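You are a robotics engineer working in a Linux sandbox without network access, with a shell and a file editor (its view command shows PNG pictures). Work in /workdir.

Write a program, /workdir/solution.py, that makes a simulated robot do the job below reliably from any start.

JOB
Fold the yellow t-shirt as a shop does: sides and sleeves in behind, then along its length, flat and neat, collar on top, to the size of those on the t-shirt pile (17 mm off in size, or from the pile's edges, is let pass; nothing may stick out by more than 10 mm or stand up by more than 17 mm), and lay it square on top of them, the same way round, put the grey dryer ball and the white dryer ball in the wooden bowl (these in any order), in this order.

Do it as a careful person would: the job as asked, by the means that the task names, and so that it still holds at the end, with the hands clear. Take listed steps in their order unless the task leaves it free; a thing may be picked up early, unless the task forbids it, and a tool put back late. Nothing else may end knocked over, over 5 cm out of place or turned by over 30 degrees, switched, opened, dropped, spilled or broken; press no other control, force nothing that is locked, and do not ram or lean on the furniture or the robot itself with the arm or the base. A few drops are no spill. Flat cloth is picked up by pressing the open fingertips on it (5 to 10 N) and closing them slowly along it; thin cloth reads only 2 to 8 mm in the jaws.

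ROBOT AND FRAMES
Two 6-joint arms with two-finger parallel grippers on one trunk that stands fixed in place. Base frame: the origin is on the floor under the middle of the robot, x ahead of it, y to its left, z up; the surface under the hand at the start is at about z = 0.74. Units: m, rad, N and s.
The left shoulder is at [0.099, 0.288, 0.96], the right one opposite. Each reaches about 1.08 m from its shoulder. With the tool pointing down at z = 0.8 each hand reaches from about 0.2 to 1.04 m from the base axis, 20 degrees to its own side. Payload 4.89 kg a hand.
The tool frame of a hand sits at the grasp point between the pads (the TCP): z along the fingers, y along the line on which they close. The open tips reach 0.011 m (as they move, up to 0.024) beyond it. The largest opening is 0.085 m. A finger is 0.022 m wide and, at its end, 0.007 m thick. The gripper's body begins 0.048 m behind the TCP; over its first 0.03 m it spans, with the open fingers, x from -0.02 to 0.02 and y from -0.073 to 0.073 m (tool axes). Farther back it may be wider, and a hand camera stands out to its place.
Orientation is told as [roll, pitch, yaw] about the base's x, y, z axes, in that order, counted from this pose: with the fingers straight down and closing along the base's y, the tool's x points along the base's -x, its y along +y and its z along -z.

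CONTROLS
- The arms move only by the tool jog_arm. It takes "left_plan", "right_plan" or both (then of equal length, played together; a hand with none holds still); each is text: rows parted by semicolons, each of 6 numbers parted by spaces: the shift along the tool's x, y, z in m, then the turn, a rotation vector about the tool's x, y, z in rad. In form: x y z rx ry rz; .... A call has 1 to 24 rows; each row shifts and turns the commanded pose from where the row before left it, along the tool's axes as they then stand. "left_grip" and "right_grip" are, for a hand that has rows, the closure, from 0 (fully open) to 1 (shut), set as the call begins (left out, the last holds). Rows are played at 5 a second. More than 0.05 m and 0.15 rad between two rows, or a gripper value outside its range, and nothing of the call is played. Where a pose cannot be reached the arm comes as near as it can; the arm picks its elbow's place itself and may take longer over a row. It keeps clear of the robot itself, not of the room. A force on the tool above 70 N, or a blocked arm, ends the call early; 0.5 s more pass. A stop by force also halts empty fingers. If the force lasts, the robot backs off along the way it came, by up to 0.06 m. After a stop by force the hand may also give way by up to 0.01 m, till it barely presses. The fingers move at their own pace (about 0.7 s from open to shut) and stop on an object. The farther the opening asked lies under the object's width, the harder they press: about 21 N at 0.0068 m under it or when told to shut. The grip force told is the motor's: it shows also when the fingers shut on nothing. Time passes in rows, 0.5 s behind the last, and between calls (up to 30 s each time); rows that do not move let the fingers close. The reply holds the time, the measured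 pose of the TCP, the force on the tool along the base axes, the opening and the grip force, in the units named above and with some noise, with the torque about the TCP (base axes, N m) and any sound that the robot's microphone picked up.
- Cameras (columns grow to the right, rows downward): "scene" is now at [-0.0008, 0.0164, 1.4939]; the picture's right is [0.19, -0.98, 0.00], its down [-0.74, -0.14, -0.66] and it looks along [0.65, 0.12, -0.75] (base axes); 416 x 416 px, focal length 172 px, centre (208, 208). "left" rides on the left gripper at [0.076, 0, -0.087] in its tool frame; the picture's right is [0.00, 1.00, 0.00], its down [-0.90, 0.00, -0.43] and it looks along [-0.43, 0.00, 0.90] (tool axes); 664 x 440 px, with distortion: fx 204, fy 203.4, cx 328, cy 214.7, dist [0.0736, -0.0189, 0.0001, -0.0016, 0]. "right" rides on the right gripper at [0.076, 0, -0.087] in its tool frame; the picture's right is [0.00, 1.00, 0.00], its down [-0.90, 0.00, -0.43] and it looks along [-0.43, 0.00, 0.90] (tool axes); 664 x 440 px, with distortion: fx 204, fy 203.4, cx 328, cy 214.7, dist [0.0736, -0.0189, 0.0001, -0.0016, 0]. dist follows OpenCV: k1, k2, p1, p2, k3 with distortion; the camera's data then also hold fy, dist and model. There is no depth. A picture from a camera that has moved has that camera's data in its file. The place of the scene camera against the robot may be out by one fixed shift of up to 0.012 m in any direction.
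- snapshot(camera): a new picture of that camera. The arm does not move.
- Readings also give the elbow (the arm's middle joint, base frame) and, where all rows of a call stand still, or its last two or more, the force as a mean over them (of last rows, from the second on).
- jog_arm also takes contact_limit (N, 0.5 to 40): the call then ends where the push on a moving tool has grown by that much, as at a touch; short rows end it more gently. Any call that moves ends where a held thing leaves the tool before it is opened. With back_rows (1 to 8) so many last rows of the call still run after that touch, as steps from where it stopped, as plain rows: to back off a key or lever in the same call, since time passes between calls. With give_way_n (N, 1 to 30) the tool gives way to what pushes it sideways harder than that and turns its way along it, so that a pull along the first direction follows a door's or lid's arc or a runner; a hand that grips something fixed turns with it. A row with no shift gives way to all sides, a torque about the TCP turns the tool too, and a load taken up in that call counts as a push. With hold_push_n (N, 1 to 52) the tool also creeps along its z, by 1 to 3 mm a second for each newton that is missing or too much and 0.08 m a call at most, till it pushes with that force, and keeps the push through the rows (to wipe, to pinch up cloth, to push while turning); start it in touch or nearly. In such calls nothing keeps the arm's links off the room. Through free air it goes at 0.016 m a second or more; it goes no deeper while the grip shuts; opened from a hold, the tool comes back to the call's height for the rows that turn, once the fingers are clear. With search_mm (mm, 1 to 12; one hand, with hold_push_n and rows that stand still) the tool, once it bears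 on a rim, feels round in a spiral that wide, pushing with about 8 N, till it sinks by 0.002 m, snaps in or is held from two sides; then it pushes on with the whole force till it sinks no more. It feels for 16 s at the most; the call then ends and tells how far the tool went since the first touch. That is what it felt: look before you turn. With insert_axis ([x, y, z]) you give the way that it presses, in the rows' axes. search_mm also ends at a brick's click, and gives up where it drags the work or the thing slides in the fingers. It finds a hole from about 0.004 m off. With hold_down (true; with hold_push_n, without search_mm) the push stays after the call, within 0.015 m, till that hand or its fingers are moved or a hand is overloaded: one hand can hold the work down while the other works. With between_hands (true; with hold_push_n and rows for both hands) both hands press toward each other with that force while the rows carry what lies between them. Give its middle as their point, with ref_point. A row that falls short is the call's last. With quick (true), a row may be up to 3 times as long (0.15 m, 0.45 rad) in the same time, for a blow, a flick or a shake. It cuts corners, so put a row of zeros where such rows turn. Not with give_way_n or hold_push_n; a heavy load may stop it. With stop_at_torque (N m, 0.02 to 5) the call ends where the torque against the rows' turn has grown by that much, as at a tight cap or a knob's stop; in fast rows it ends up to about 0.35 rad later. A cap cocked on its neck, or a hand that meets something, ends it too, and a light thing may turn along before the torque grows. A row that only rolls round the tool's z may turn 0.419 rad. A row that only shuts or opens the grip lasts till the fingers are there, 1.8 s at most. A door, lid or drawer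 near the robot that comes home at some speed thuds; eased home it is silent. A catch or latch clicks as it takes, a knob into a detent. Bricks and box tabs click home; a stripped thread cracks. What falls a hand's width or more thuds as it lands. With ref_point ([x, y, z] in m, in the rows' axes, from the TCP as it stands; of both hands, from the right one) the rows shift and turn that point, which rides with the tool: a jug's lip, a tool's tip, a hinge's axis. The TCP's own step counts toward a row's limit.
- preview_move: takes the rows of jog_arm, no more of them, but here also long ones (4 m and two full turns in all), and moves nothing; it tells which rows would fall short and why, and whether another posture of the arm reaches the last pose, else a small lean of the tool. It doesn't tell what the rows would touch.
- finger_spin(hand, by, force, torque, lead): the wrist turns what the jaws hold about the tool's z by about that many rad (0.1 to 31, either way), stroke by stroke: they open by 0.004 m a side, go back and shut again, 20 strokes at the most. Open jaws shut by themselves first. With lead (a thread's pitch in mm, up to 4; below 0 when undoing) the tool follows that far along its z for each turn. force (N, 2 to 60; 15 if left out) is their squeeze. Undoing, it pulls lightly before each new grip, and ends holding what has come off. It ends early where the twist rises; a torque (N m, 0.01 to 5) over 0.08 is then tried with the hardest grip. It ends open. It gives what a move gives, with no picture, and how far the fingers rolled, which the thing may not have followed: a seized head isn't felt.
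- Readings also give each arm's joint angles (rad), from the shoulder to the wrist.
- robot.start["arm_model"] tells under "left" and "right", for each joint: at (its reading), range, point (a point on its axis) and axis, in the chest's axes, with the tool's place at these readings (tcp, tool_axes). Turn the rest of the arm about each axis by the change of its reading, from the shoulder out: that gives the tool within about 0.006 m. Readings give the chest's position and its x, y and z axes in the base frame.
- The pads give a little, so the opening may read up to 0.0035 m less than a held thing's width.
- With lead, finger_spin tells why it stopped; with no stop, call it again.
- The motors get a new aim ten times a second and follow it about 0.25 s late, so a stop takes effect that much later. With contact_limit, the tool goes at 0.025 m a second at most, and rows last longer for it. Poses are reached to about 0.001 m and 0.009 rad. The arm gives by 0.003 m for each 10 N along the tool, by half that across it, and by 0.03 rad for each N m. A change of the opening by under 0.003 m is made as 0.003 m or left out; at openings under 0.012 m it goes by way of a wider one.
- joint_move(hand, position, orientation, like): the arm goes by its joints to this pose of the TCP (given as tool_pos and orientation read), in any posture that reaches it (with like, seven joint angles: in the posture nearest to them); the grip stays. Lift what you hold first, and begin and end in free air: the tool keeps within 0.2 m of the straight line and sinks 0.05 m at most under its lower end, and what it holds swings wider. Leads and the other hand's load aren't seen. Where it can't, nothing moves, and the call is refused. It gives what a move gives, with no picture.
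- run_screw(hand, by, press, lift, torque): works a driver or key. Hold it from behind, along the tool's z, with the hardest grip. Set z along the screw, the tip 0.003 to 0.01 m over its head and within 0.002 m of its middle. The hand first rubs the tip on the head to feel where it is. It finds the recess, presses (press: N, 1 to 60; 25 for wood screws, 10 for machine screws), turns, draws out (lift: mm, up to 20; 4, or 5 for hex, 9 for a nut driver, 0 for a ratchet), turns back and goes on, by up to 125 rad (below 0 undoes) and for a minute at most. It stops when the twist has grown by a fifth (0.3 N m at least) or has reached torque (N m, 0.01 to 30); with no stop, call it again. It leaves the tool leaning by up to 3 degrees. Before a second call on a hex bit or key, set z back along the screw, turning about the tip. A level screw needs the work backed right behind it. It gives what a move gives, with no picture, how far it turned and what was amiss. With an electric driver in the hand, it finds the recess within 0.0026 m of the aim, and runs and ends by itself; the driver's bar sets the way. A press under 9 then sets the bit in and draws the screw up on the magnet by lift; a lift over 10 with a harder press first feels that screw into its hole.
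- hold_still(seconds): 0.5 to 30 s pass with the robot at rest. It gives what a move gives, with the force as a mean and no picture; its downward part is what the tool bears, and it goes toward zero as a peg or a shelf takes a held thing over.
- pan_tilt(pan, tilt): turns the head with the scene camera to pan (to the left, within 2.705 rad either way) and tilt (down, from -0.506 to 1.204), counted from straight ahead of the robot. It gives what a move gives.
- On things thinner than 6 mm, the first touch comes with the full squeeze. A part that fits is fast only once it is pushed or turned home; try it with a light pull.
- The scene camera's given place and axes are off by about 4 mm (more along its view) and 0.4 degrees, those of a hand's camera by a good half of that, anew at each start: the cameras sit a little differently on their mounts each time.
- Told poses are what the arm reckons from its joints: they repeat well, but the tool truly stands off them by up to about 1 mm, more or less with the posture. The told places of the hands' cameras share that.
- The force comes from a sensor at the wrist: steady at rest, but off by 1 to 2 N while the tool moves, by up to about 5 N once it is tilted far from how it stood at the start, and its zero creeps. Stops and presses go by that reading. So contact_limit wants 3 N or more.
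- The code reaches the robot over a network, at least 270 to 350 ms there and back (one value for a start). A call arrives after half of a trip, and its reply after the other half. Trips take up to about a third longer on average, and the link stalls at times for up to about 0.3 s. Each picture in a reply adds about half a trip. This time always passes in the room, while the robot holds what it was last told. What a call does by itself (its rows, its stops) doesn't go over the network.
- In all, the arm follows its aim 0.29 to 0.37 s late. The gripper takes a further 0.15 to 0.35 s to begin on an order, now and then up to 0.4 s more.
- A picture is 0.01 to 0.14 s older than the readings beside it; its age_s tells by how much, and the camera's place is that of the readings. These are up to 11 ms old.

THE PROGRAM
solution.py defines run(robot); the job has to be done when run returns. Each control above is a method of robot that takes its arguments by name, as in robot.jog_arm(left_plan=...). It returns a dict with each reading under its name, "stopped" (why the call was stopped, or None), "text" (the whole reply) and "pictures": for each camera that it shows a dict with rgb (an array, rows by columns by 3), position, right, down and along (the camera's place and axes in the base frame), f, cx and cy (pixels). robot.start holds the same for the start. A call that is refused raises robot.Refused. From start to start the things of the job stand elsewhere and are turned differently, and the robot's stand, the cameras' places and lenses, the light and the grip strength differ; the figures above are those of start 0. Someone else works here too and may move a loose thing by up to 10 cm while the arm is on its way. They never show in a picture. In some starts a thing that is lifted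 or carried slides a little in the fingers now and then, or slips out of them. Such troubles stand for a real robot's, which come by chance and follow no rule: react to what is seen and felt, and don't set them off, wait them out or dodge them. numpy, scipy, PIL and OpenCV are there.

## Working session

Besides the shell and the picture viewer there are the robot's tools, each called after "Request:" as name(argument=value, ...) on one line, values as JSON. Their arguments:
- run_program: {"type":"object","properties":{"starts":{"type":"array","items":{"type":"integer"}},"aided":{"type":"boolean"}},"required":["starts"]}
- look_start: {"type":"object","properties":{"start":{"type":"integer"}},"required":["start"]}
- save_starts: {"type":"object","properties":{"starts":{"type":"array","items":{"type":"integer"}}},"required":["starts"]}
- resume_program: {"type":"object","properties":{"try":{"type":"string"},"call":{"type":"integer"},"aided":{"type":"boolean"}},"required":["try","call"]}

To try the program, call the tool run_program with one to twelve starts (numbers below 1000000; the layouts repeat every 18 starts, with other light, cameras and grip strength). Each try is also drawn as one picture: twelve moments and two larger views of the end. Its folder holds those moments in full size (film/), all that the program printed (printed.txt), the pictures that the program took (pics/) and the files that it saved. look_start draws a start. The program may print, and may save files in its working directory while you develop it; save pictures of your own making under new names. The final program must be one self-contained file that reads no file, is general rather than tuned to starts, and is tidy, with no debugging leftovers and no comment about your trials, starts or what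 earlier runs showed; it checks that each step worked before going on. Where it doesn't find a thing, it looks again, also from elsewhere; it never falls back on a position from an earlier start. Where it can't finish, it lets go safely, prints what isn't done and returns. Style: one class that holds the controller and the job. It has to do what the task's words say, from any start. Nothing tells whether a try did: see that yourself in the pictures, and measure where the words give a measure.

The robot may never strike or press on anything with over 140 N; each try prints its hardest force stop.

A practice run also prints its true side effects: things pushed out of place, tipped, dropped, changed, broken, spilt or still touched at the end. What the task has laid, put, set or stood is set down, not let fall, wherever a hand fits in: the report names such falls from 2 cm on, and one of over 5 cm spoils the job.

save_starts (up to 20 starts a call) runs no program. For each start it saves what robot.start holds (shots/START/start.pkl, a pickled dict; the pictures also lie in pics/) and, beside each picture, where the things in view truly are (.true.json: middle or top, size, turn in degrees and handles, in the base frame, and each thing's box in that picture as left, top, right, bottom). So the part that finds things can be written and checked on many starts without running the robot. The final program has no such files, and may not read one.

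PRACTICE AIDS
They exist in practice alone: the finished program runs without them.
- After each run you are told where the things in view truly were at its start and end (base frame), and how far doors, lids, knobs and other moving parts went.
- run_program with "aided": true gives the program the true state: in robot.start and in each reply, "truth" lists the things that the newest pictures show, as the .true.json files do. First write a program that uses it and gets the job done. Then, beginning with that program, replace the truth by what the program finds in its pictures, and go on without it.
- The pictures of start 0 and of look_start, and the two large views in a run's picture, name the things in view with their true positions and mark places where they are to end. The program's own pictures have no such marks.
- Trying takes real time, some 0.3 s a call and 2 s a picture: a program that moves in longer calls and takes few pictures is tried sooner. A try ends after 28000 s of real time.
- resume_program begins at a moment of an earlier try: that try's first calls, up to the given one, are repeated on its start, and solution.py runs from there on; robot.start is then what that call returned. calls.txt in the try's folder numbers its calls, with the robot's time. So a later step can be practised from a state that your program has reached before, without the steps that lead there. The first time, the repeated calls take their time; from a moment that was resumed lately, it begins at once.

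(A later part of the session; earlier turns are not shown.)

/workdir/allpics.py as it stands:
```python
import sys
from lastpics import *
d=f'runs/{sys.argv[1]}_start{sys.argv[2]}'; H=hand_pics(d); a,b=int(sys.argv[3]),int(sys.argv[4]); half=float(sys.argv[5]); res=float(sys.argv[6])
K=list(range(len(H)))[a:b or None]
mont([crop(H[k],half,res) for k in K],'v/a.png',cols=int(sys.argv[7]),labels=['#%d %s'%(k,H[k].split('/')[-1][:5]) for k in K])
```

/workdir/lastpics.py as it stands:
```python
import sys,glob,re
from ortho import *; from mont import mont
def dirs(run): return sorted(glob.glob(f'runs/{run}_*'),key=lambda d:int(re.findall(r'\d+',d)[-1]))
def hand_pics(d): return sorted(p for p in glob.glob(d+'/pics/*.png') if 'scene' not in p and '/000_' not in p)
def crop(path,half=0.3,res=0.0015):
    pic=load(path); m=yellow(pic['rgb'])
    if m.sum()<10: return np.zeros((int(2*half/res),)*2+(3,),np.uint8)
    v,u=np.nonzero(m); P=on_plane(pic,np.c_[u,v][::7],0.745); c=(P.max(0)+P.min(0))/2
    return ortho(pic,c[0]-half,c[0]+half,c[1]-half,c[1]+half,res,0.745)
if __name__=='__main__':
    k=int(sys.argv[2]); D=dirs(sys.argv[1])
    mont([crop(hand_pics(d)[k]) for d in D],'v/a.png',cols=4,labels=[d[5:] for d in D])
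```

```bash
cd /workdir; cat src/d_spread.py
```

```text
    # ---- Making room ----

    def pile_at(self, y):
        """The pile as it would lie if it were slid sideways to this y."""
        return self.things['pile']._replace(middle=np.array([self.things['pile'].middle[0], y]), axis=AHEAD)

    def follow(self, strokes, opening, hands=HANDS[::-1], **options):
        """Take a hand along the first of some strokes that it can follow, as far as it gets.

        A stroke has five points: over its start, its start, its end, backed off, and clear. Each is given as place,
        height, line between the fingers, lean and length of a row. Returns the place where the stroke ended, or None.
        """
        for stroke, hand, flip in itertools.product(strokes, hands, (0, 1)):
            first = angle_of(stroke[0][2])
            turn = wrapped(first + (flip - 0.5) * np.pi)
            legs = [Leg({hand: np.r_[place, self.table + height, turn + wrapped(angle_of(line) - first), lean]},
                        step, opening, 0, True) for place, height, line, lean, step in stroke]
            start = {other: self.parked(other, [point[0] for point in stroke]) for other in HANDS} | legs[0].goals
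            planned = self.plan(legs[1:], start)[0]
            if planned and self.reach(hand, start[hand], opening):
                self.play(planned[:1])
                with contextlib.suppress(Halted):
                    self.play(planned[1:2], **options)
                end = self.aim[hand][:2]
                for before, leg in zip(legs[2:], legs[3:]):
                    self.shift([hand], (leg.goals[hand] - before.goals[hand])[:3], leg.step, opening)
                return end
        return None

    def stroke(self, name, goal):
        """Push the pile at its lowest shirt, or draw the empty bowl with the fingers spread in it, toward a goal."""
        thing = self.things.pop(name)
        if name == 'pile':
            side = np.sign(left_of(thing.axis) @ (goal.middle - thing.middle))
            line = [(thing, 0.03, 0.1, 0.1), (thing, 0.03, 0.0012, 0.03), (goal, 0.0, 0.0012, 0.03),
                    (goal, 0.03, 0.003, 0.03), (goal, 0.04, 0.13, 0.04)]
            strokes = [[(at.middle - side * left_of(at.axis) * (at.half[1] + gap), height, at.axis,
                         -lean * side * left_of(at.axis), step) for at, gap, height, step in line] for lean in (0.25, 0.15)]
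        else:
            way, outward = unit(goal.middle - thing.middle), unit(goal.middle - self.arms['left'].base[:2])
            line = [(thing.middle, 0.12, 0.1), (thing.middle, 0.016, 0.03), (goal.middle + 0.016 * way, 0.016, 0.015),
                    (goal.middle, 0.016, 0.02), (goal.middle, 0.12, 0.04)]
            strokes = [[(place, height, way, -lean * outward, step) for place, height, step in line] for lean in (0, 0.2)]
        try:
            end = self.follow(strokes, JAW) if name == 'pile' else self.follow(strokes, BALL_LOOSE, HANDS, contact_limit=12)
            if end is None:
                raise Halted('the %s is out of reach' % name)
            thing = goal._replace(middle=goal.middle + end - strokes[0][2][0])
        finally:
            self.things[name] = thing

    def slide(self, name, goal):
        """Slide the pile or the bowl along the table till it is seen at a goal, and note where it belongs."""
        thing = self.homes.setdefault(name, self.things[name])
        ends = np.array([self.things[name].middle, goal.middle])
        path = Thing(ends.mean(0), AHEAD, thing.half + np.abs(ends[1] - ends[0]) / 2, thing.radius + 0.06, self.table)
        self.clear_of_balls([path])
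        for strokes_left in (4, 3, 2, 1, 0):
            with contextlib.suppress(Halted):
                self.see(name, 0.17 if name == 'pile' else 0.1)
            if (np.abs(goal.middle - self.things[name].middle) < [0.035, 0.025]).all():
                return
            if strokes_left:
                self.stroke(name, goal)
        raise Halted('the %s could not be moved' % name)

    def clear_of_balls(self, zones):
        """Move the balls that lie in these zones out of the way."""
        for name in BALLS:
            if name in self.things and min(distance_to(zone, self.things[name].middle) for zone in zones) < BALL_RADIUS:
                self.move_ball(name, self.hands_for(name)[:1], zones + self.work_zones)

    def best_place(self, outline, names=('pile', 'bowl')):
        """Where a flat shirt of this outline is to begin, clear of these things and well in reach; and its room there."""
        (front, right), (_, left) = self.bounds
        near = max(front + 0.01, 0.28)
        places = level_grid((near, right + 0.3), (near + 0.11, left - 0.3), 0.01, 0)[..., :2].reshape(-1, 2)
        points = places[:, None] + np.vstack([outline * [1, share] for share in (1, 0.5, 0)])
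        room = np.min([distance_to(self.things[name], points).min(1) for name in names], 0)
        best = np.argmax(8 * np.minimum(room, 0.035) - 0.6 * np.abs(places[:, 1]) - places[:, 0])
        return places[best], room[best]

    def make_room(self):
        """Choose where to spread and to fold the shirt, and clear these places.

        A bowl or a pile that crowds them out of the reach of both arms is slid aside.
        """
        collar_ahead = self.pattern[::6, ::-1]
        collar_near = [LENGTH, 0] - collar_ahead
        bowl = self.things['bowl']
        if self.best_place(collar_ahead, ['bowl'])[0][1] < -0.2:
            self.slide('bowl', bowl._replace(middle=np.array([bowl.middle[0], self.bounds[1, 1] - 0.13])))
        place, room = self.best_place(collar_near)
        if place[1] > 0.11 or room < 0.01:
            self.slide('pile', self.pile_at(self.best_place(collar_ahead, ['bowl'])[0][1] - 0.35))
        self.spread_place, self.fold_place = self.best_place(collar_ahead)[0] + 0.02 * AHEAD, self.best_place(collar_near)[0]
        self.work_zones = [Thing(place + 0.24 * AHEAD, AHEAD, np.array([0.26, width]), 0.05, self.table)
                           for place, width in ((self.spread_place - 0.02 * AHEAD, 0.23), (self.fold_place, 0.16))]
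        self.clear_of_balls(self.work_zones)

    # ---- Spreading the shirt ----

    def drag_out(self, shirt, toward):
        """Lift the shirt by the tip that lies farthest in a direction, and lay it out long across the work place."""
        corners = self.corners(shirt.edge)[0]
        end, way = np.array([max(self.bounds[0, 0] + 0.18, 0.4), self.spread_place[1] + 0.3]), unit([-0.12, 1])

        def options():
            for rank, index in enumerate(corners[np.argsort(-(shirt.edge[corners] @ toward))]):
                tip = self.tip_pinch(shirt, index)
                for turn, short in itertools.product((0, 0.5, -0.5, 1.0, -1.0, 1.57), (0, 0.08)):
                    pinch = tip._replace(across=heading(angle_of(tip.across) + turn))
                    stations = self.lay_stations([pinch.point], [end - short * way], way, 0.42, 0.04, 0.0)
                    stations[0] = stations[0]._replace(height=0.08)
                    stations[1] = stations[1]._replace(points=[pinch.point], height=0.36)
                    stations[-1] = stations[-1]._replace(height=0.015)
                    stations += self.leave_stations(stations[-1], way, 0.035, 0.02, 0.03)
                    yield 10 * rank + 2 * abs(turn), [pinch], stations

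        expected = np.array([end + 0.03 * way, *(end - 0.42 * way + np.outer([0.13, -0.13], AHEAD))])
        return self.best_handling(options()), expected

    def lay_forward(self, pinches, stretch, length=0.31):
        """Lift the shirt at two pinches and lay it out with them at the far side, level with each other."""
        held = np.array([pinch.point for pinch in pinches])
        apart = np.outer([0.5, -0.5], LEFT) * np.sign(held[0, 1] - held[1, 1]) * (norm(held[0] - held[1]) + stretch)

        def options():
            for rank, (side, short, drag) in enumerate(itertools.product((1, -1), (0.0, 0.05, 0.1), (0.06, 0.0, -0.06))):
                ends = self.spread_place + (length - short) * AHEAD + side * apart
                stations = self.lay_stations(held, ends, AHEAD, length, drag)
                yield 1.5 * rank, pinches, stations + self.leave_stations(stations[-1], AHEAD, 0.03, 0.025, 0.02)

        expected = self.spread_place + [[-0.03, 0.2], [-0.03, -0.2], [length + 0.02, 0.25], [length + 0.02, -0.25]]
        return self.best_handling(options()), expected

    def lay_by_ends(self, shirt):
        """Lay the shirt out by the two ends of its outline."""
        first = shirt.edge[:, 1].argmax()
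        ends = first, norm(shirt.edge - shirt.edge[first]).argmax()
        return self.lay_forward([self.tip_pinch(shirt, index) for index in ends], 0.01)

    def lay_by_tips(self, shirt):
        """Lay the shirt out by the tip that hung lowest and the nearer one of the two by which it hung."""
        corners = self.corners(shirt.edge)[0]
        lowest, held = corners[shirt.edge[corners, 0].argmin()], (shirt.edge @ [[0.6, 0.6], [0.8, -0.8]]).argmax(0)
        apart = norm(shirt.edge[held] - shirt.edge[lowest])
        nearer = held[np.argmin(apart + (apart < 0.2))]
        return self.lay_forward([self.tip_pinch(shirt, index) for index in (lowest, nearer)], 0.01, 0.42)

    def lay_by_sleeves(self, shirt, side):
        """Lay the shirt out by the sleeve that lies open and the tip of its outline opposite to it."""
        sleeve = norm(shirt.edge - shirt.place([side * (CUFF_TOP[0] + 0.01), CUFF_TOP[1] + 0.005])).argmin()
        opposite = np.argmax(shirt.edge @ unit(shirt.place([-side * 0.2, 0.3]) - shirt.place([side * 0.2, 0.33])))
        pinches = [self.tip_pinch(shirt, index) for index in (sleeve, opposite)]
        across = left_of(unit(pinches[0].point - pinches[1].point))
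        return self.lay_forward([pinch._replace(across=across) for pinch in pinches], 0.015)

    def lay_by_hem(self, shirt, turn_over, sides):
        """Lift the shirt by the corners of its hem and lay it out, collar near if need be by way of one of these sides."""
        pinches = []
        gather, inset, stretch = 0.028, 0.015, 0.012
        for side in (1, -1):
            out = side * shirt.across
            point = self.edge_along(shirt, shirt.place([side * 0.136, 0.02]), out) - inset * out
            point = self.edge_along(shirt, point, -shirt.along) + (gather / 2 - 0.004) * shirt.along
            pinches.append(Pinch(point, shirt.along))
        held, face = np.array([pinch.point for pinch in pinches]), -1 if turn_over else 1
        span = np.clip(2 * (HEM[0] - inset) + stretch, norm(held[0] - held[1]), norm(held[0] - held[1]) + 0.015 + stretch)
        ways = [(-AHEAD, self.fold_place + LENGTH * AHEAD)]
        ways += [(side * LEFT, self.spread_place + [0.22, -side * 0.22]) for side in sides]

        def options():
            for rank, (along, hem) in enumerate(ways):
                if face * shirt.along @ along < -0.45:
                    continue
                ends = hem + 0.03 * along - np.outer([0.5, -0.5], left_of(along)) * face * span
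                for drag in (0.06, 0.03, 0.0, -0.03):
                    stations = self.lay_stations(held, ends, -along, 0.43, drag)
                    stations += self.leave_stations(stations[-1], -along, 0.024, 0.045)
                    yield 30 * bool(rank) - 60 * drag, pinches, stations

        return self.best_handling(options(), gather), self.fold_place + [LENGTH, 0] - self.pattern[::8, ::-1]

    def spread(self, expected):
        """Lay the shirt out again and again till it lies flat, front down and collar near.

        Each way of laying it out gives a plan and the points round which the shirt is expected afterwards. Laid
        out by two hands, the shirt keeps its sides, and its wearer's right side has to end up on the left.
        """
        done = [None]
        for _ in range(16):
            shirt = self.fit_pattern(self.see_shirt(expected))
            hem, neck, sleeves = ([self.shows(shirt, (side * v, u), radius) for side in (1, -1)]
                                  for v, u, radius in ((*HEM, 0.08), (*NECK_POINT, 0.05), (0.2, 0.31, 0.09)))
            flat, front_up = shirt.score > 0.9 and shirt.area > 0.125, shirt.print is not None
            self.note('fit %.2f hem %.2f neck %.2f sleeves %s area %.3f print %d along %.0f' % (shirt.score, min(hem), min(neck), np.round(sleeves, 2), shirt.area, front_up, np.degrees(angle_of(shirt.along))))
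            neat = min(hem + neck) > (0.5 if done[-2:] == ['hem'] * 2 else 0.72)
            if flat and neat and not front_up and shirt.along @ AHEAD < -0.96:
                return shirt
            wearers_right = left_of(shirt.along) * (1 if front_up else -1)
            wrong_way_round = flat and wearers_right @ LEFT < 0.5
            steps = {}
            if (flat or shirt.score > 0.6 and min(hem) > 0.7) and done[-4:] != ['hem'] * 4:
                sides = () if done[-1] == 'hem' and abs(shirt.along @ AHEAD) < 0.5 else (1, -1)
                steps['hem'] = lambda: self.lay_by_hem(shirt, front_up or not flat and shirt.along @ AHEAD > 0, sides)
            if wrong_way_round:
                steps['drag'] = lambda: self.drag_out(shirt, wearers_right)
            if shirt.score > 0.5 and shirt.area > 0.07 and max(sleeves) > 0.7 and done[-2:] != ['sleeves'] * 2:
                steps['sleeves'] = lambda: self.lay_by_sleeves(shirt, (1, -1)[np.argmax(sleeves)])
            laid_forward = done[-1] in ('ends', 'sleeves', 'tips')
            if laid_forward and self.failures < 2 and shirt.area > 0.05 and done[-2:] != ['tips'] * 2:
                steps['tips'] = lambda: self.lay_by_tips(shirt)
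            if done[-1] == 'drag' and self.failures < 3 and (np.ptp(shirt.edge[:, 1]) > 0.39 or done[-3:] == ['drag'] * 3):
                steps['ends'] = lambda: self.lay_by_ends(shirt)
            steps.setdefault('drag', lambda: self.drag_out(shirt, AHEAD - LEFT if done[-1] in (None, 'drag') else -AHEAD))
            for name, step in steps.items():
                handling, expected = step()
                self.note(name, handling and handling.cost)
                if handling:
                    break
            else:
                raise Halted('the shirt is out of reach')
            if self.handle(handling, ONE_LAYER):
                done.append(name)
            else:
                expected = np.vstack([expected, shirt.edge[::8]])
        raise Halted('the shirt could not be spread flat')
```

```bash
cd /workdir; export OMP_NUM_THREADS=1 OPENBLAS_NUM_THREADS=1; python3 allpics.py 032 2119 0 0 0.4 0.004 8; for s in $(ls -d runs/032_start21*); do echo $s; grep '^fit\|^hem \|^drag \|^sleeves \|^tips \|^ends \|SPREAD' $s/log.txt | awk '{ if ($1=="fit") printf("[%s p%s a%s] ", $2, $(NF-2), $NF); else if ($1=="SPREAD") printf("DONE %s\n", $3); else printf("%s%s ", $1, ($2=="None"?"-X":""))}'; echo; done
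```

```text
runs/032_start2108
[0.32 p0 a47] drag [0.37 p0 a127] ends [0.71 p0 a147] sleeves [0.86 p0 a-6] hem [1.44 p0 a177] DONE 137.3
[1.41 p1 a177] hem [1.22 p0 a90] hem [1.35 p0 a179] DONE 190.8
[1.36 p1 a180] hem [1.45 p0 a91] hem [1.26 p0 a178] DONE 249.8

runs/032_start2111
[0.31 p0 a31] drag [0.36 p0 a-148] ends [0.66 p0 a138] sleeves [0.82 p0 a-7] hem [1.47 p0 a179] DONE 155.4
[1.46 p1 a179] hem [1.42 p0 a-87] hem-X drag [0.39 p0 a-103] ends [0.95 p0 a-2] hem [1.44 p0 a179] DONE 259.6
[1.44 p1 a179] hem [1.29 p0 a-89] hem-X drag [0.35 p0 a-103] ends [0.97 p0 a-3] hem [1.49 p0 a180] DONE 354.2

runs/032_start2112
[0.35 p0 a23] drag [0.35 p0 a-69] ends [0.70 p0 a141] sleeves [0.88 p0 a-5] hem [1.48 p0 a-180] DONE 137.6
[1.49 p1 a-180] hem [1.51 p0 a-90] hem [1.21 p0 a-180] DONE 185.8
[1.21 p1 a-180] hem [1.44 p0 a-91] hem [1.28 p0 a-179] DONE 233.8

runs/032_start2119
[0.32 p0 a31] drag [0.37 p0 a-102] ends [0.75 p0 a145] sleeves [0.91 p0 a-4] hem [1.37 p0 a179] DONE 124.8
[1.36 p1 a179] hem [1.34 p0 a93] hem-X drag [0.39 p0 a-72] ends [0.42 p0 a133] tips [0.75 p0 a92] sleeves [0.64 p0 a143] sleeves [0.36 p0 a7] tips [0.60 p0 a-102] sleeves [0.99 p0 a2] hem [1.48 p0 a178] DONE 344.2
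[1.43 p1 a178] hem [1.20 p0 a90] hem-X drag [0.39 p0 a141] ends [0.83 p0 a140] sleeves 
runs/032_start2122
[0.32 p0 a36] drag [0.37 p0 a-98] ends [0.67 p0 a140] sleeves [0.94 p0 a-4] hem [1.37 p0 a178] DONE 120.7
[1.36 p1 a178] hem [1.35 p0 a-88] hem [1.23 p0 a-179] DONE 177.4
[1.23 p1 a-178] hem [1.29 p0 a-91] hem [1.26 p0 a-179] DONE 228.3

runs/032_start2123
[0.31 p0 a33] drag [0.41 p0 a128] ends [0.78 p0 a146] sleeves [0.90 p0 a-3] hem [1.34 p0 a-177] DONE 101.5
[1.34 p1 a-176] hem-X drag [0.43 p0 a-160] ends [0.88 p0 a141] sleeves [1.00 p0 a-2] hem [1.50 p0 a-178] DONE 199.0
[1.48 p1 a-178] hem-X drag [0.41 p0 a54] ends [0.92 p0 a140] sleeves [1.03 p0 a1] hem [1.51 p0 a-179] DONE 307.0
```

View /workdir/v/a.png

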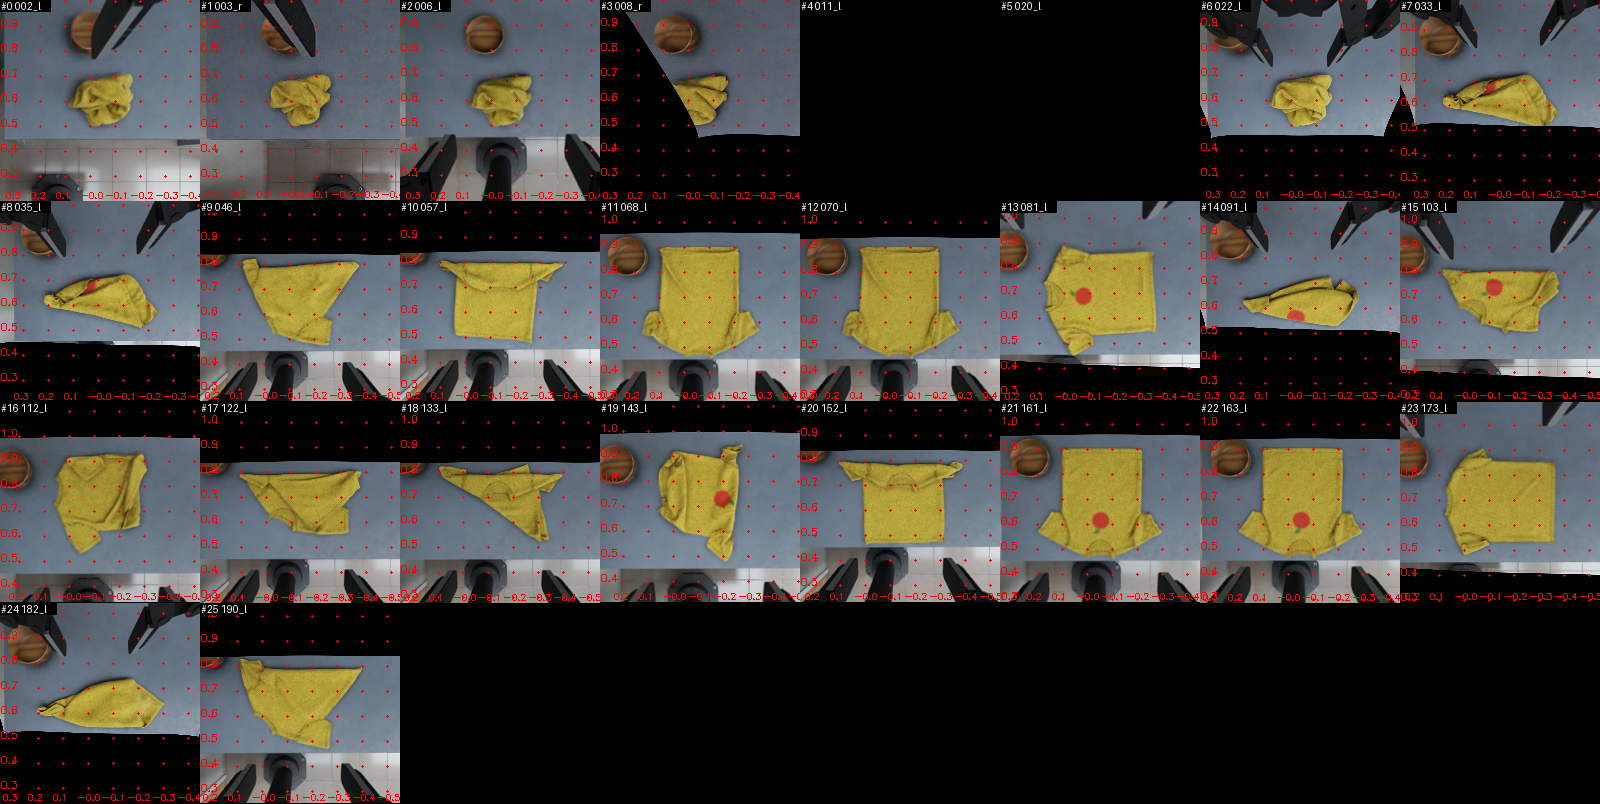

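```bash
cd /workdir; cat src/y_flip.py; cat src/a_head.py
```

```text
class Exp(Dev):
    cap = 430
    inverted = False
    def best_handling(self, *a):
        h = super().best_handling(*a); self.note('plan', h and (list(h.holding), round(h.cost, 2))); return h
    def see_shirt(self, *a): self.last_shirt = super().see_shirt(*a); self.note('SEEN'); return self.last_shirt
    def fit_pattern(self, shirt):
        shirt = super().fit_pattern(shirt)
        if self.inverted: shirt.print = shirt.middle if shirt.print is None and shirt.score > 0.9 and shirt.area > 0.125 else None
        return shirt
    def lay_by_hem(self, shirt, turn_over, sides): return super().lay_by_hem(shirt, turn_over, sides if self.V['sides'] else ())
    def job(self, start):
        self.V = dict(sides=start >= 2100); self.note(self.V)
        self.find_table()
        shirt = self.survey(['shirt', 'bowl', 'pile'], 2); self.make_room()
        for self.inverted in (False, True, False):
            try: shirt = self.spread(shirt.edge[::6]); self.note('SPREAD DONE', self.reply['time_s'])
            except Halted as e: self.note('HALT', e); self.take_measured_poses(); self.let_go(); shirt = self.last_shirt
"""Fold the yellow t-shirt, lay it on the pile, and put the two dryer balls in the bowl."""
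import contextlib
import itertools
from collections import namedtuple
from types import SimpleNamespace

import cv2
import numpy as np
from scipy.spatial import cKDTree
from scipy.spatial.transform import Rotation

HANDS = ('left', 'right')
UP = np.array([0.0, 0.0, 1.0])
AHEAD, LEFT = np.array([1.0, 0.0]), np.array([0.0, 1.0])
TOOL_DOWN = np.diag([-1.0, 1.0, -1.0])
TIP = 0.024             # the shut fingertips lie this far beyond the TCP
JAW = 0.085             # largest opening
GATHER = 0.04           # opening with which cloth is pinched up
ONE_LAYER, TWO_LAYERS = 0.0012, 0.0018      # the least that shut jaws read with so much cloth pinched up
CELL = 0.0015           # pixel size of the top views
TABLE_DEPTH, TABLE_TINT = 0.76, np.array([0.92, 1.0, 1.06])
SHIRT_HEIGHT, PILE_HEIGHT, PILE_HALF = 0.021, 0.042, np.array([0.1145, 0.0945])
PACKET = np.array([0.223, 0.185])       # length and width of a folded shirt
STRIP_WIDTH = 0.174     # between the lines over which the sides are folded
PRINT_TO_NECK = 0.165   # from the middle of the shirt's print to its neck points
PRINT_TO_HEM = 0.278    # and to its hem, less what a fold takes up
SLACKS = (0.0, 0.001, 0.002, 0.004, 0.01)       # by which the checks of the shirt ease, for each go
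BOWL_HEIGHT, BOWL_RADIUS, BOWL_FLOOR = 0.046, 0.071, 0.006
BALLS, BALL_RADIUS = ('first ball', 'second ball'), 0.025
BALL_GRIP, BALL_LOOSE = 0.04, 0.06      # openings that hold a ball and that let it go
BALL_DEPTH = 0.007      # a held ball's middle lies this far beyond the TCP
RAISE = np.array([0, 0, 0.11, 0, 0, 0])     # from a pose at a ball to the one over it

# One half of the flat shirt's outline, as (across from the middle, up from the hem).
HEM, ARMPIT, CUFF_LOW, CUFF_TOP = (0.156, 0.0), (0.157, 0.272), (0.203, 0.268), (0.247, 0.350)
SHOULDER, NECK_POINT = (0.135, 0.408), (0.052, 0.452)
LENGTH = NECK_POINT[1]
HALF_PATTERN = np.array([HEM, ARMPIT, CUFF_LOW, CUFF_TOP, SHOULDER, (0.066, 0.438), NECK_POINT, (0.028, 0.436)])


def dot(a, b):
    return (a * b).sum(-1)


def norm(v):
    return np.linalg.norm(v, axis=-1)


def unit(v):
    v = np.asarray(v, float)
    return v / np.maximum(norm(v), 1e-9)[..., None]


def left_of(v):
    """A plane vector turned a quarter turn anticlockwise."""
    return np.stack([-v[..., 1], v[..., 0]], -1)


def angle_of(v):
    return np.arctan2(v[..., 1], v[..., 0])


def heading(angle):
    return np.stack([np.cos(angle), np.sin(angle)], -1)


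def axes_of(axis):
    """A plane direction and the one to its left, as the rows of a matrix."""
    return np.array([axis, left_of(axis)])


def turned(v, angle):
    return v @ axes_of(heading(angle))


def wrapped(angle, period=2 * np.pi):
    return (angle + period / 2) % period - period / 2


def resampled(loop, step):
    """Evenly spaced points round a closed polygon, anticlockwise, and their outward normals."""
    loop = np.asarray(loop, float)
    if dot(left_of(loop), np.roll(loop, -1, 0)).sum() < 0:
        loop = loop[::-1]
    loop = np.vstack([loop, loop[:1]])
    run = np.r_[0, np.cumsum(norm(np.diff(loop, axis=0)))]
    at = np.linspace(0, run[-1], max(int(run[-1] / step), 8), endpoint=False)
    points = np.c_[np.interp(at, run, loop[:, 0]), np.interp(at, run, loop[:, 1])]
    return points, -left_of(unit(np.roll(points, -2, 0) - np.roll(points, 2, 0)))


def capsule_gap(first, second):
    """Least distance between two sets of capsules (one end, other end, radius), for each pose."""
    p, d = first[0][:, :, None], (first[1] - first[0])[:, :, None]
    q, e = second[0][:, None], (second[1] - second[0])[:, None]
    r = p - q
    a, b, c, f, g = dot(d, d) + 1e-9, dot(d, e), dot(d, r), dot(e, r), dot(e, e) + 1e-9
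    s = np.clip((b * f - c * g) / np.maximum(a * g - b * b, 1e-12), 0, 1)
    t = np.clip((b * s + f) / g, 0, 1)
    s = np.clip((b * t - c) / a, 0, 1)
    return (norm(r + s[..., None] * d - t[..., None] * e) - first[2][:, None] - second[2]).min((1, 2))


def project(picture, points):
    """Pixel places of points in a picture; far outside it for those the lens cannot show."""
    offset = np.asarray(points, float) - picture['position']
    depth = offset @ picture['along']
    x, y = (offset @ picture[axis] / np.maximum(depth, 1e-3) for axis in ('right', 'down'))
    r2 = x * x + y * y
    k1, k2, p1, p2, k3 = picture['dist'] if picture.get('dist') is not None else np.zeros(5)
    gain = 1 + r2 * (k1 + r2 * (k2 + r2 * k3))
    column = (x * gain + 2 * p1 * x * y + p2 * (r2 + 2 * x * x)) * picture['f'] + picture['cx'] - 0.5
    row = (y * gain + p1 * (r2 + 2 * y * y) + 2 * p2 * x * y) * picture.get('fy', picture['f']) + picture['cy'] - 0.5
    return np.where(((depth > 0.01) & (r2 < 4.2))[..., None], np.stack([column, row], -1), -1e4)


def sample(field, picture, points):
    """A picture's field at a table of points; NaN where they are out of view or behind the fingers."""
    column, row = project(picture, points).astype(np.float32).transpose(2, 0, 1)
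    clear = (column > 0) & (column < field.shape[1] - 1) & (row > 0) & (row < picture['cy'] + 0.16 * picture['f'])
    values = cv2.remap(field.astype(np.float32), column, row, cv2.INTER_LINEAR)
    values[~clear] = np.nan
    return values


def warmth(picture):
    """How much redder than blue each pixel is, which light and shade hardly change."""
    level = np.log(cv2.GaussianBlur(picture['rgb'].astype(np.float32), (0, 0), 0.8) + 4)
    return level[..., 0] - level[..., 2]


def brightness(picture):
    return np.log(picture['rgb'].mean(2, dtype=np.float32) + 5)


def hsv(picture):
    return cv2.split(cv2.cvtColor(cv2.GaussianBlur(picture['rgb'], (0, 0), 0.7), cv2.COLOR_RGB2HSV))


def yellow(picture):
    hue, saturation, value = hsv(picture)
    return (hue >= 20) & (hue <= 38) & (saturation > 95) & (value > 50)


def red(picture):
    hue, saturation, value = hsv(picture)
    return ((hue < 11) | (hue > 172)) & (saturation > 110) & (value > 70)


def grain(picture):
    """The fine texture of the shirt in a picture, brought to the same strength everywhere."""
    level = brightness(picture)
    fine = cv2.GaussianBlur(level, (0, 0), 0.7) - cv2.GaussianBlur(level, (0, 0), 1.8)
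    shirt = cv2.morphologyEx(np.uint8(yellow(picture) | red(picture)), cv2.MORPH_CLOSE, np.ones((5, 5), np.uint8))
    return fine / np.sqrt(cv2.GaussianBlur(fine ** 2, (0, 0), 2) + 1e-6) * cv2.erode(shirt, np.ones((7, 7), np.uint8))


def level_grid(low, high, step, z):
    """Points on a level rectangle, in rows along x and columns along y."""
    xs, ys = (np.arange(a, b, step) for a, b in zip(low, high))
    return np.stack(np.meshgrid(xs, ys, [z], indexing='ij'), -1)[:, :, 0]


def ring(middle, radius, count=8):
    """Points on a circle round one place, or round each of several."""
    return (np.atleast_2d(middle)[:, None] + radius * heading(np.arange(count) * 2 * np.pi / count)).reshape(-1, 2)


def distance_to(thing, points):
    """How far points in the table's plane lie outside a thing."""
    offset = (points - thing.middle) @ axes_of(thing.axis).T
    return norm(np.maximum(np.abs(offset) - thing.half, 0)) - thing.radius


def box_corners(thing):
    return thing.middle + ([[1, 1], [1, -1], [-1, -1], [-1, 1]] * thing.half) @ axes_of(thing.axis)


# A hand's pose is (x, y, height of the fingertips' lowest corner, yaw, lean x, lean y); the lean
# points to the side to which the wrist is tipped and is as long as the angle.
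LEANS = np.vstack([np.zeros((1, 2))] + [size * heading(np.arange(12) * np.pi / 6)
                                        for size in (0.12, 0.25, 0.4, 0.55, 0.7, 0.85, 1.0, 1.2, 1.4)])
# A straight move: goals by hand, length of a row, the fingers' opening, still rows at its end,
# and whether the goals must be met as given or may be leant to bring them within reach.
Leg = namedtuple('Leg', 'goals step opening rest exact', defaults=(0, False))
# A pinch: where, the line on which the fingers close, and the hand's lean.
Pinch = namedtuple('Pinch', 'point across lean', defaults=(np.zeros(2),))
# A station of pinched cloth: a point for each pinch, height over the table (for all or for each),
# turn and lean since the pinch, and then as for a leg.
Station = namedtuple('Station', 'points height turn lean step opening rest',
                     defaults=(0.0, np.zeros(2), 0.045, 0.0, 0))
# Something on the table: a box with rounded sides.
Thing = namedtuple('Thing', 'middle axis half radius top')


class Halted(Exception):
    """A step could not be carried out."""
```

```bash
cd /workdir; cat src/e_fold.py src/g_job.py
```

```text
    # ---- Folding ----

    def demand(self, measure, limit, complaint):
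        """Halt if a measure of the shirt is over its limit, which eases from one go to the next."""
        if measure > limit + self.slack:
            raise Halted(complaint)

    @staticmethod
    def side_line(shirt, ends, out):
        """A line moved onto the straight edge of the outline near it, and how far the outline strays from it."""
        along, length = unit(ends[1] - ends[0]), norm(ends[1] - ends[0])
        run, off = np.array([along, out]) @ (shirt.edge - ends[0]).T
        near = (run > 0.02) & (run < length - 0.02) & (np.abs(off) < 0.06) & (shirt.normals @ out > 0.5)
        if near.sum() * 0.003 < length / 2:
            raise Halted('a side of the shirt is not straight')
        weights = np.ones(near.sum())
        for _ in range(6):
            line = np.polyfit(run[near], off[near], 1, w=weights)
            weights = 1 / np.hypot(1, (off[near] - np.polyval(line, run[near])) / 0.003)
        return ends + np.outer(np.polyval(line, [0, length]), out), (off - np.polyval(line, run)).max()

    def box_of(self, shirt, axis):
        """The box that a folded shirt lies in, given its axis roughly, and how far its outline strays beyond the sides."""
        axes = axes_of(axis)
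        low, high = np.percentile(shirt.edge @ axes.T, [1, 99], axis=0)
        line = np.array([[low[0], (low[1] + high[1]) / 2], [high[0], (low[1] + high[1]) / 2]]) @ axes
        sides, strays = zip(*[self.side_line(shirt, line + PILE_HALF[1] * out, out) for out in (axes[1], -axes[1])])
        line, half = np.mean(sides, 0), np.array([high[0] - low[0], norm(sides[0] - sides[1]).mean()]) / 2
        self.note('box', (2 * half).round(4), 'widths', norm(sides[0] - sides[1]).round(4), 'stray', round(max(strays), 4))
        return Thing(line.mean(0), unit(line[1] - line[0]), half, 0.0, self.table), max(strays)

    @staticmethod
    def arc_stations(held, way, spans, landing, bulge):
        """Stations that take pinched cloth over one way, each pinch by its span, in a gable that bulges toward an arc."""
        shares = np.array([0.1, 0.3, 0.5, 0.7, 0.9, 1.0])
        rises = (1 - bulge) * np.minimum(shares, 1 - shares) + bulge * np.sqrt(shares * (1 - shares))
        return [Station(held + np.outer(share * spans, way), landing + spans * rise, step=0.035)
                for share, rise in zip(shares, rises)]

    def plan_side_fold(self, shirt, line, out):
        """Plan to fold a side in over a line from hem to collar, by its sleeve and as near to its hem as a hand reaches.

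        After a failure the fingers gather more cloth, and deeper in the sleeve.
        """
        along, gather = unit(line[1] - line[0]), 0.038 if self.failures else 0.03
        hem, sleeve = self.edge_along(shirt, line[0] + 0.04 * out, -along), line[0] + 0.325 * along + 0.1 * out

        def options():
            for rank, inset in enumerate((0.02, 0.045, 0.07, 0.095)):
                edge = np.array([self.edge_along(shirt, point, out) for point in (hem + inset * along, sleeve)])
                held = edge - np.outer(gather / 2 - 0.004 + np.array([0, 0.008 * min(1 + self.failures, 3)]), out)
                stations = self.arc_stations(held, -out, 2 * (held - line[0]) @ out - gather, np.array([0.007, 0.012]), 0.4)
                stations += self.leave_stations(stations[-1], -out, 0.024, 0.045)
                yield 1.5 * rank, [Pinch(point, out) for point in held], stations

        return self.best_handling(options(), gather)

    def fold_side(self, shirt, line_in, out):
        """Fold a side in over the line that line_in finds for the shirt's outline."""
        if not self.persist(shirt, lambda seen: self.plan_side_fold(seen, line_in(seen), out)):
            raise Halted('a side of the shirt is out of reach')

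    def fold_sides(self, shirt):
        """Fold both sides in; returns the outline of the strip and its box, whose axis points to the collar."""
        first = shirt.place([[STRIP_WIDTH / 2, 0.0], [STRIP_WIDTH / 2, 0.425]])
        across = left_of(unit(first[1] - first[0]))
        rest = shirt.edge[(shirt.edge - first[0]) @ across > 0]
        self.fold_side(shirt, lambda seen: first, -across)
        shirt = self.see_shirt(np.vstack([first, rest]), 0.04)
        self.note('first moved', ((self.side_line(shirt, first, -across)[0] - first) @ -across).round(4))
        first, stray = self.side_line(shirt, first, -across)
        self.demand(stray, 0.015, 'the first side is not folded in neatly')
        along = unit(first[1] - first[0])
        across = left_of(along)
        self.fold_side(shirt, lambda seen: self.side_line(seen, first, -across)[0] + STRIP_WIDTH * across, across)
        strip = self.see_shirt(np.vstack([first, first + STRIP_WIDTH * across]), 0.045)
        box, stray = self.box_of(strip, along)
        self.demand(max(stray, abs(2 * box.half[1] - STRIP_WIDTH - 0.005), LENGTH - 0.015 - 2 * box.half[0]), 0.015,
                    'the sides are not folded in neatly')
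        return strip, box

    def end_pinches(self, shirt, box, gather, tip, farthest=np.inf):
        """Pinches that straddle, at its corners, the end of a folded shirt to which its box's axis points.

        If a layer reaches no farther than so far from the middle, the pinches are drawn in a little toward its end.
        """
        pinches = []
        for out in np.outer([1, -1], left_of(box.axis)):
            side = self.edge_along(shirt, box.middle + (box.half[0] - 0.06) * box.axis + box.half[1] * out, out)
            end = self.edge_along(shirt, side - 0.02 * out, box.axis)
            inset = gather / 2 - 0.004 + np.clip((end - box.middle) @ box.axis - farthest, 0, 0.015)
            self.note('end at %.4f inset %.4f' % ((end - box.middle) @ box.axis + box.half[0], inset))
            pinches.append(Pinch(end - inset * box.axis, box.axis, 0.1 * out + tip * box.axis))
        return pinches

    def plan_cross_fold(self, strip, box, pull):
        """Plan to draw the strip nearer by its shoulders and to fold these over onto the hem."""
        gather, way = 0.045, -box.axis
        pinches = self.end_pinches(strip, box, gather, 0.04)
        held = np.array([pinch.point for pinch in pinches])
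        stations = [Station(held - share * pull * way, height, step=0.03) for share, height in ((0.2, 0.035), (1.0, 0.04))]
        stations += self.arc_stations(held - pull * way, way, 2 * (box.middle - held) @ way - gather + 0.008, 0.015, 0.65)
        return self.best_handling([(0, pinches, stations + self.leave_stations(stations[-1], way, 0.024, 0.06))], gather)

    def fold_across(self, strip, box):
        """Fold the strip in half; returns the outline of the packet and its box, whose axis points to the collar."""
        way, pull = -box.axis, np.clip(box.middle[0] + box.half[0] - 0.82, 0.02, 0.18)
        hem = box.middle + (box.half[0] - pull - 0.03) * way
        if not self.persist(strip, lambda seen: self.plan_cross_fold(seen, box, pull)):
            raise Halted('the shoulders of the shirt are out of reach')
        packet = self.see_shirt(box_corners(box._replace(middle=hem - PACKET[0] / 2 * way, half=PACKET / 2)), 0.045)
        box, stray = self.box_of(packet, way)
        self.demand(max(stray, abs(2 * box.half[0] - PACKET[0]) - 0.01, self.collar_misfit(packet, box) - 0.012), 0.012,
                    'the shirt is not folded across neatly')
        return packet, box

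    def collar_misfit(self, packet, box):
        """How far the top layer of a packet falls short of the open end or lies to one side, told by the print on it."""
        if packet.print is None:
            return np.inf
        along, across = axes_of(box.axis) @ (packet.print - box.middle)
        self.note('print to end %.4f aside %.4f' % (box.half[0] - along, across))
        return max(box.half[0] - along - PRINT_TO_NECK, abs(across) - 0.008)

    # ---- Laying the shirt on the pile ----

    def plan_transfer(self, packet, box):
        """Plan to lift the packet by the corners of its open end, hem and shoulders together, and to lay it on the pile."""
        pile, gather = self.things['pile'], 0.055
        hem = np.inf if packet.print is None else PRINT_TO_HEM - 2 * box.half[0] - (packet.print - box.middle) @ box.axis
        pinches = self.end_pinches(packet, box, gather, 0.08, hem)
        held = np.array([pinch.point for pinch in pinches])
        own = (held - box.middle) @ axes_of(box.axis).T * [1, 1.04] + [box.half[0] - PACKET[0] / 2 - 0.019, 0]
        ends, steps = pile.middle + own @ axes_of(pile.axis), (0.03, 0.04, 0.04, 0.04, 0.03, 0.02)

        def options():
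            for rank, drag in enumerate((0.04, 0.025, 0.01)):
                stations = self.lay_stations(held, ends, pile.axis, 0.2, drag, -0.3, PILE_HEIGHT)
                stations[:2] = Station(held - 0.02 * box.axis, 0.05), Station(held - 0.12 * box.axis, 0.2)
                stations[2] = stations[2]._replace(points=(stations[1].points + stations[3].points) / 2)
                stations[5] = stations[5]._replace(height=PILE_HEIGHT + 0.012)
                stations = [station._replace(step=step) for station, step in zip(stations, steps)]
                yield 10 * rank, pinches, stations + self.leave_stations(stations[-1], pile.axis, 0.04, 0.07)

        return self.best_handling(options(), gather)

    def lay_on_pile(self, packet, box):
        """Lay the packet on the pile. A pile that only one hand can reach is slid nearer first, as little as will do."""
        self.see('pile', 0.17)
        nearer = [y for y in (-0.44, -0.36, -0.28) if y > self.things['pile'].middle[1] + 0.03]
        while not self.persist(packet, lambda seen: self.plan_transfer(seen, box)):
            if not nearer:
                raise Halted('the pile is out of reach')
            self.slide('pile', self.pile_at(min(nearer.pop(0), box.middle[1] - 2 * PILE_HALF[1] - 0.045)))

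    def nudge(self, shirt):
        """Push in a side or the folded end of the shirt where it lies most off the pile. False if there is no need or way."""
        pile = self.things['pile']
        along = (shirt.edge - pile.middle) @ pile.axis
        parts = [(-(along.max() + along.min()) / 2, np.ptp(along) / 2, -pile.axis, pile.middle, JAW)]
        for at, out in itertools.product((along.min() + 0.035, along.max() - 0.06), np.outer([1, -1], left_of(pile.axis))):
            place = pile.middle + at * pile.axis
            edges = [(self.edge_along(shirt, place, way) - place) @ out for way in (out, -out)]
            parts.append((np.mean(edges), np.ptp(edges) / 2, out, place, 0.03))
        self.note('offs', np.round([part[0] for part in parts], 4))
        for off, half, out, place, opening in sorted(parts, key=lambda part: -part[0]):
            flush = max(half, np.abs(axes_of(pile.axis) @ out) @ PACKET / 2 - 0.002)
            line = [(half + off + 0.035, 0.09, 0.1), (half + off + 0.035, -0.003, 0.03), (flush + 0.009, -0.003, 0.015),
                    (flush + 0.04, -0.001, 0.02), (flush + 0.045, 0.09, 0.04)]
            strokes = [[(place + far * out, PILE_HEIGHT + height, left_of(out), lean * out, step)
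                        for far, height, step in line] for lean in (0.0, 0.15, -0.2, -0.35)]
            if 0.0065 < half + off - flush < 0.04 and self.follow(strokes, opening, contact_limit=12) is not None:
                self.note('NUDGE off %.4f half %.4f' % (off, half), out.round(1), ((place - pile.middle) @ pile.axis).round(2))
                return True
        return False

    def square_up(self):
        """Nudge the shirt till it lies square on the pile; returns its outline."""
        for nudges_left in (2, 1, 0):
            shirt = self.see_shirt(box_corners(self.things['pile']), 0.05)
            if not nudges_left or not self.nudge(shirt):
                return shirt

    def pat(self, place, line):
        """Press a place of the shirt on the pile down with the shut fingers."""
        levels = [(0.09, 0.1), (0.04, 0.03), (0.001, 0.01), (0.04, 0.02), (0.09, 0.04)]
        self.follow([[(place, PILE_HEIGHT + height, line, lean, step) for height, step in levels] for lean in LEANS[:37]],
                    0.0, contact_limit=12)

    def height_over_pile(self, shirt, box):
        """How far the shirt on the pile rises at most, and where, by matching its grain in a second picture."""
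        hand = shirt.picture['hand']
        aside = (self.aim[hand] + np.r_[step * self.frame[hand][1][:, 1], 0, 0, 0] for step in (0.09, -0.09))
        if not any(self.reach(hand, pose, JAW) for pose in aside):
            raise Halted('no camera can be brought over the pile')
        pictures = shirt.picture, self.picture(hand)
        grains = [grain(picture) for picture in pictures]
        grid = level_grid(0.004 - box.half, box.half - 0.004, CELL, 0)[..., :2] @ axes_of(box.axis) + box.middle
        match = []
        for millimetres in range(64):
            points = np.dstack([grid, np.full(grid.shape[:2], self.table + PILE_HEIGHT + millimetres / 1000)])
            first, second = (np.nan_to_num(sample(field, picture, points)) for field, picture in zip(grains, pictures))
            match.append(cv2.GaussianBlur(first * second, (0, 0), 0.007 / CELL))
        heights = cv2.medianBlur(np.uint8(np.argmax(match, 0) * (np.max(match, 0) > 0.2)), 11) / 1000
        return heights.max(), grid[heights == heights.max()][0]

    def finish_on_pile(self):
        """Pat and square the shirt. Halts unless it is then true to the pile's size and edges, collar on top and flat.

        The corners of the folded end, which spring up, are patted first, and then whatever still stands highest.
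        """
        pile = self.things['pile']
        box = self.box_of(self.see_shirt(box_corners(pile), 0.05), pile.axis)[0]
        for corner in box_corners(box._replace(half=box.half - [0.025, 0.02]))[2:]:
            self.pat(corner, box.axis)
        for pats_left in (2, 1, 0):
            shirt = self.square_up()
            box, stray = self.box_of(shirt, pile.axis)
            height, peak = self.height_over_pile(shirt, box)
            self.note('HEIGHT', height)
            if not pats_left or height < SHIRT_HEIGHT + 0.014:
                break
            axes, inner = axes_of(box.axis), box.half - 0.02
            self.pat(box.middle + np.clip(axes @ (peak - box.middle), -inner, inner) @ axes, box.axis)
        seen = (shirt.edge - pile.middle) @ axes_of(pile.axis).T
        beyond = np.array([seen.max(0), -seen.min(0)]) - PACKET / 2
        if self.blue_patch(shirt.picture, pile.middle, 0.3):
            raise Halted('the shirt does not cover the pile')
        self.demand(np.abs([*beyond, beyond.sum(0)]).max(), 0.013, 'the shirt is not true to the pile')
        self.demand(max(stray, self.collar_misfit(shirt, box)), 0.007, 'something sticks out of the folded shirt')
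        self.demand(height, SHIRT_HEIGHT + 0.02, 'the folded shirt is not flat')

    # ---- The job ----

    def let_go(self):
        """Set down whatever a hand still holds, and lift the hands clear."""
        for hand in filter(self.holds_ball, HANDS):
            with contextlib.suppress(Halted):
                self.set_ball_down(hand, self.free_spot(self.aim[hand][:2], [hand]), 0.0)
        self.put_down()

    def fold_shirt(self, slack):
        """One go at spreading the shirt, folding it and laying it on the pile."""
        self.slack = slack
        shirt = self.survey(['shirt', 'bowl'] + ['pile'] * ('pile' not in self.things), len(BALLS))
        self.make_room()
        self.lay_on_pile(*self.fold_across(*self.fold_sides(self.spread(shirt.edge[::6]))))
        self.slack = min(slack, 0.004)
        self.finish_on_pile()

    def fill_bowl(self):
        """One go at putting the balls that are still on the table in the bowl."""
        missing = len(BALLS) - self.balls_in_bowl()
        if missing:
            self.survey([], missing)
            for name in [name for name in BALLS if name in self.things]:
                self.bring_ball(name)
            if self.balls_in_bowl() < len(BALLS):
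                raise Halted('a ball is not in the bowl')

    def balls_in_bowl(self):
        """How many balls a look into the bowl shows."""
        picture = self.see('bowl', 0.1)
        return len(self.balls_in(picture, self.things['bowl'].middle, 0.05, True))

    def keep_trying(self, what, step, goes):
        """Repeat a step, with the arguments of one go after another, till it has worked; says so if it never has."""
        for arguments in goes:
            try:
                step(*arguments)
                return True
            except (Halted, self.robot.Refused) as reason:
                print('A go at %s ended early: %s.' % (what, reason))
                self.take_measured_poses()
                self.let_go()
        print('Not done: %s.' % what)
        return False

    def park(self):
        rest = {hand: np.r_[0.45, self.arms[hand].base[1] * 0.7, self.table + 0.3, 0, 0, 0] for hand in HANDS}
        if not self.travel(self.settle(rest, self.aim, JAW)[0], JAW):
            raise Halted('there is no way to the resting place')

    def do_job(self):
        """The shirt first; then what was slid aside goes back; then the balls."""
        if self.keep_trying('finding the table', self.find_table, [()] * 2):
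            folded = self.keep_trying('folding the t-shirt onto the pile', self.fold_shirt, [[slack] for slack in SLACKS])
            for name, home in self.homes.items():
                back = self.keep_trying('putting the %s back' % name, self.slide, [(name, home)] * 2)
                if back and folded and name == 'pile':
                    self.keep_trying('squaring the t-shirt on the pile', self.square_up, [()] * 2)
            if 'bowl' in self.things:
                self.things['pile'] = self.things['pile']._replace(top=self.table + PILE_HEIGHT + 2 * SHIRT_HEIGHT)
                self.keep_trying('putting the balls in the bowl', self.fill_bowl, [()] * 5)
        self.keep_trying('taking the hands clear', self.park, [()] * 2)
```

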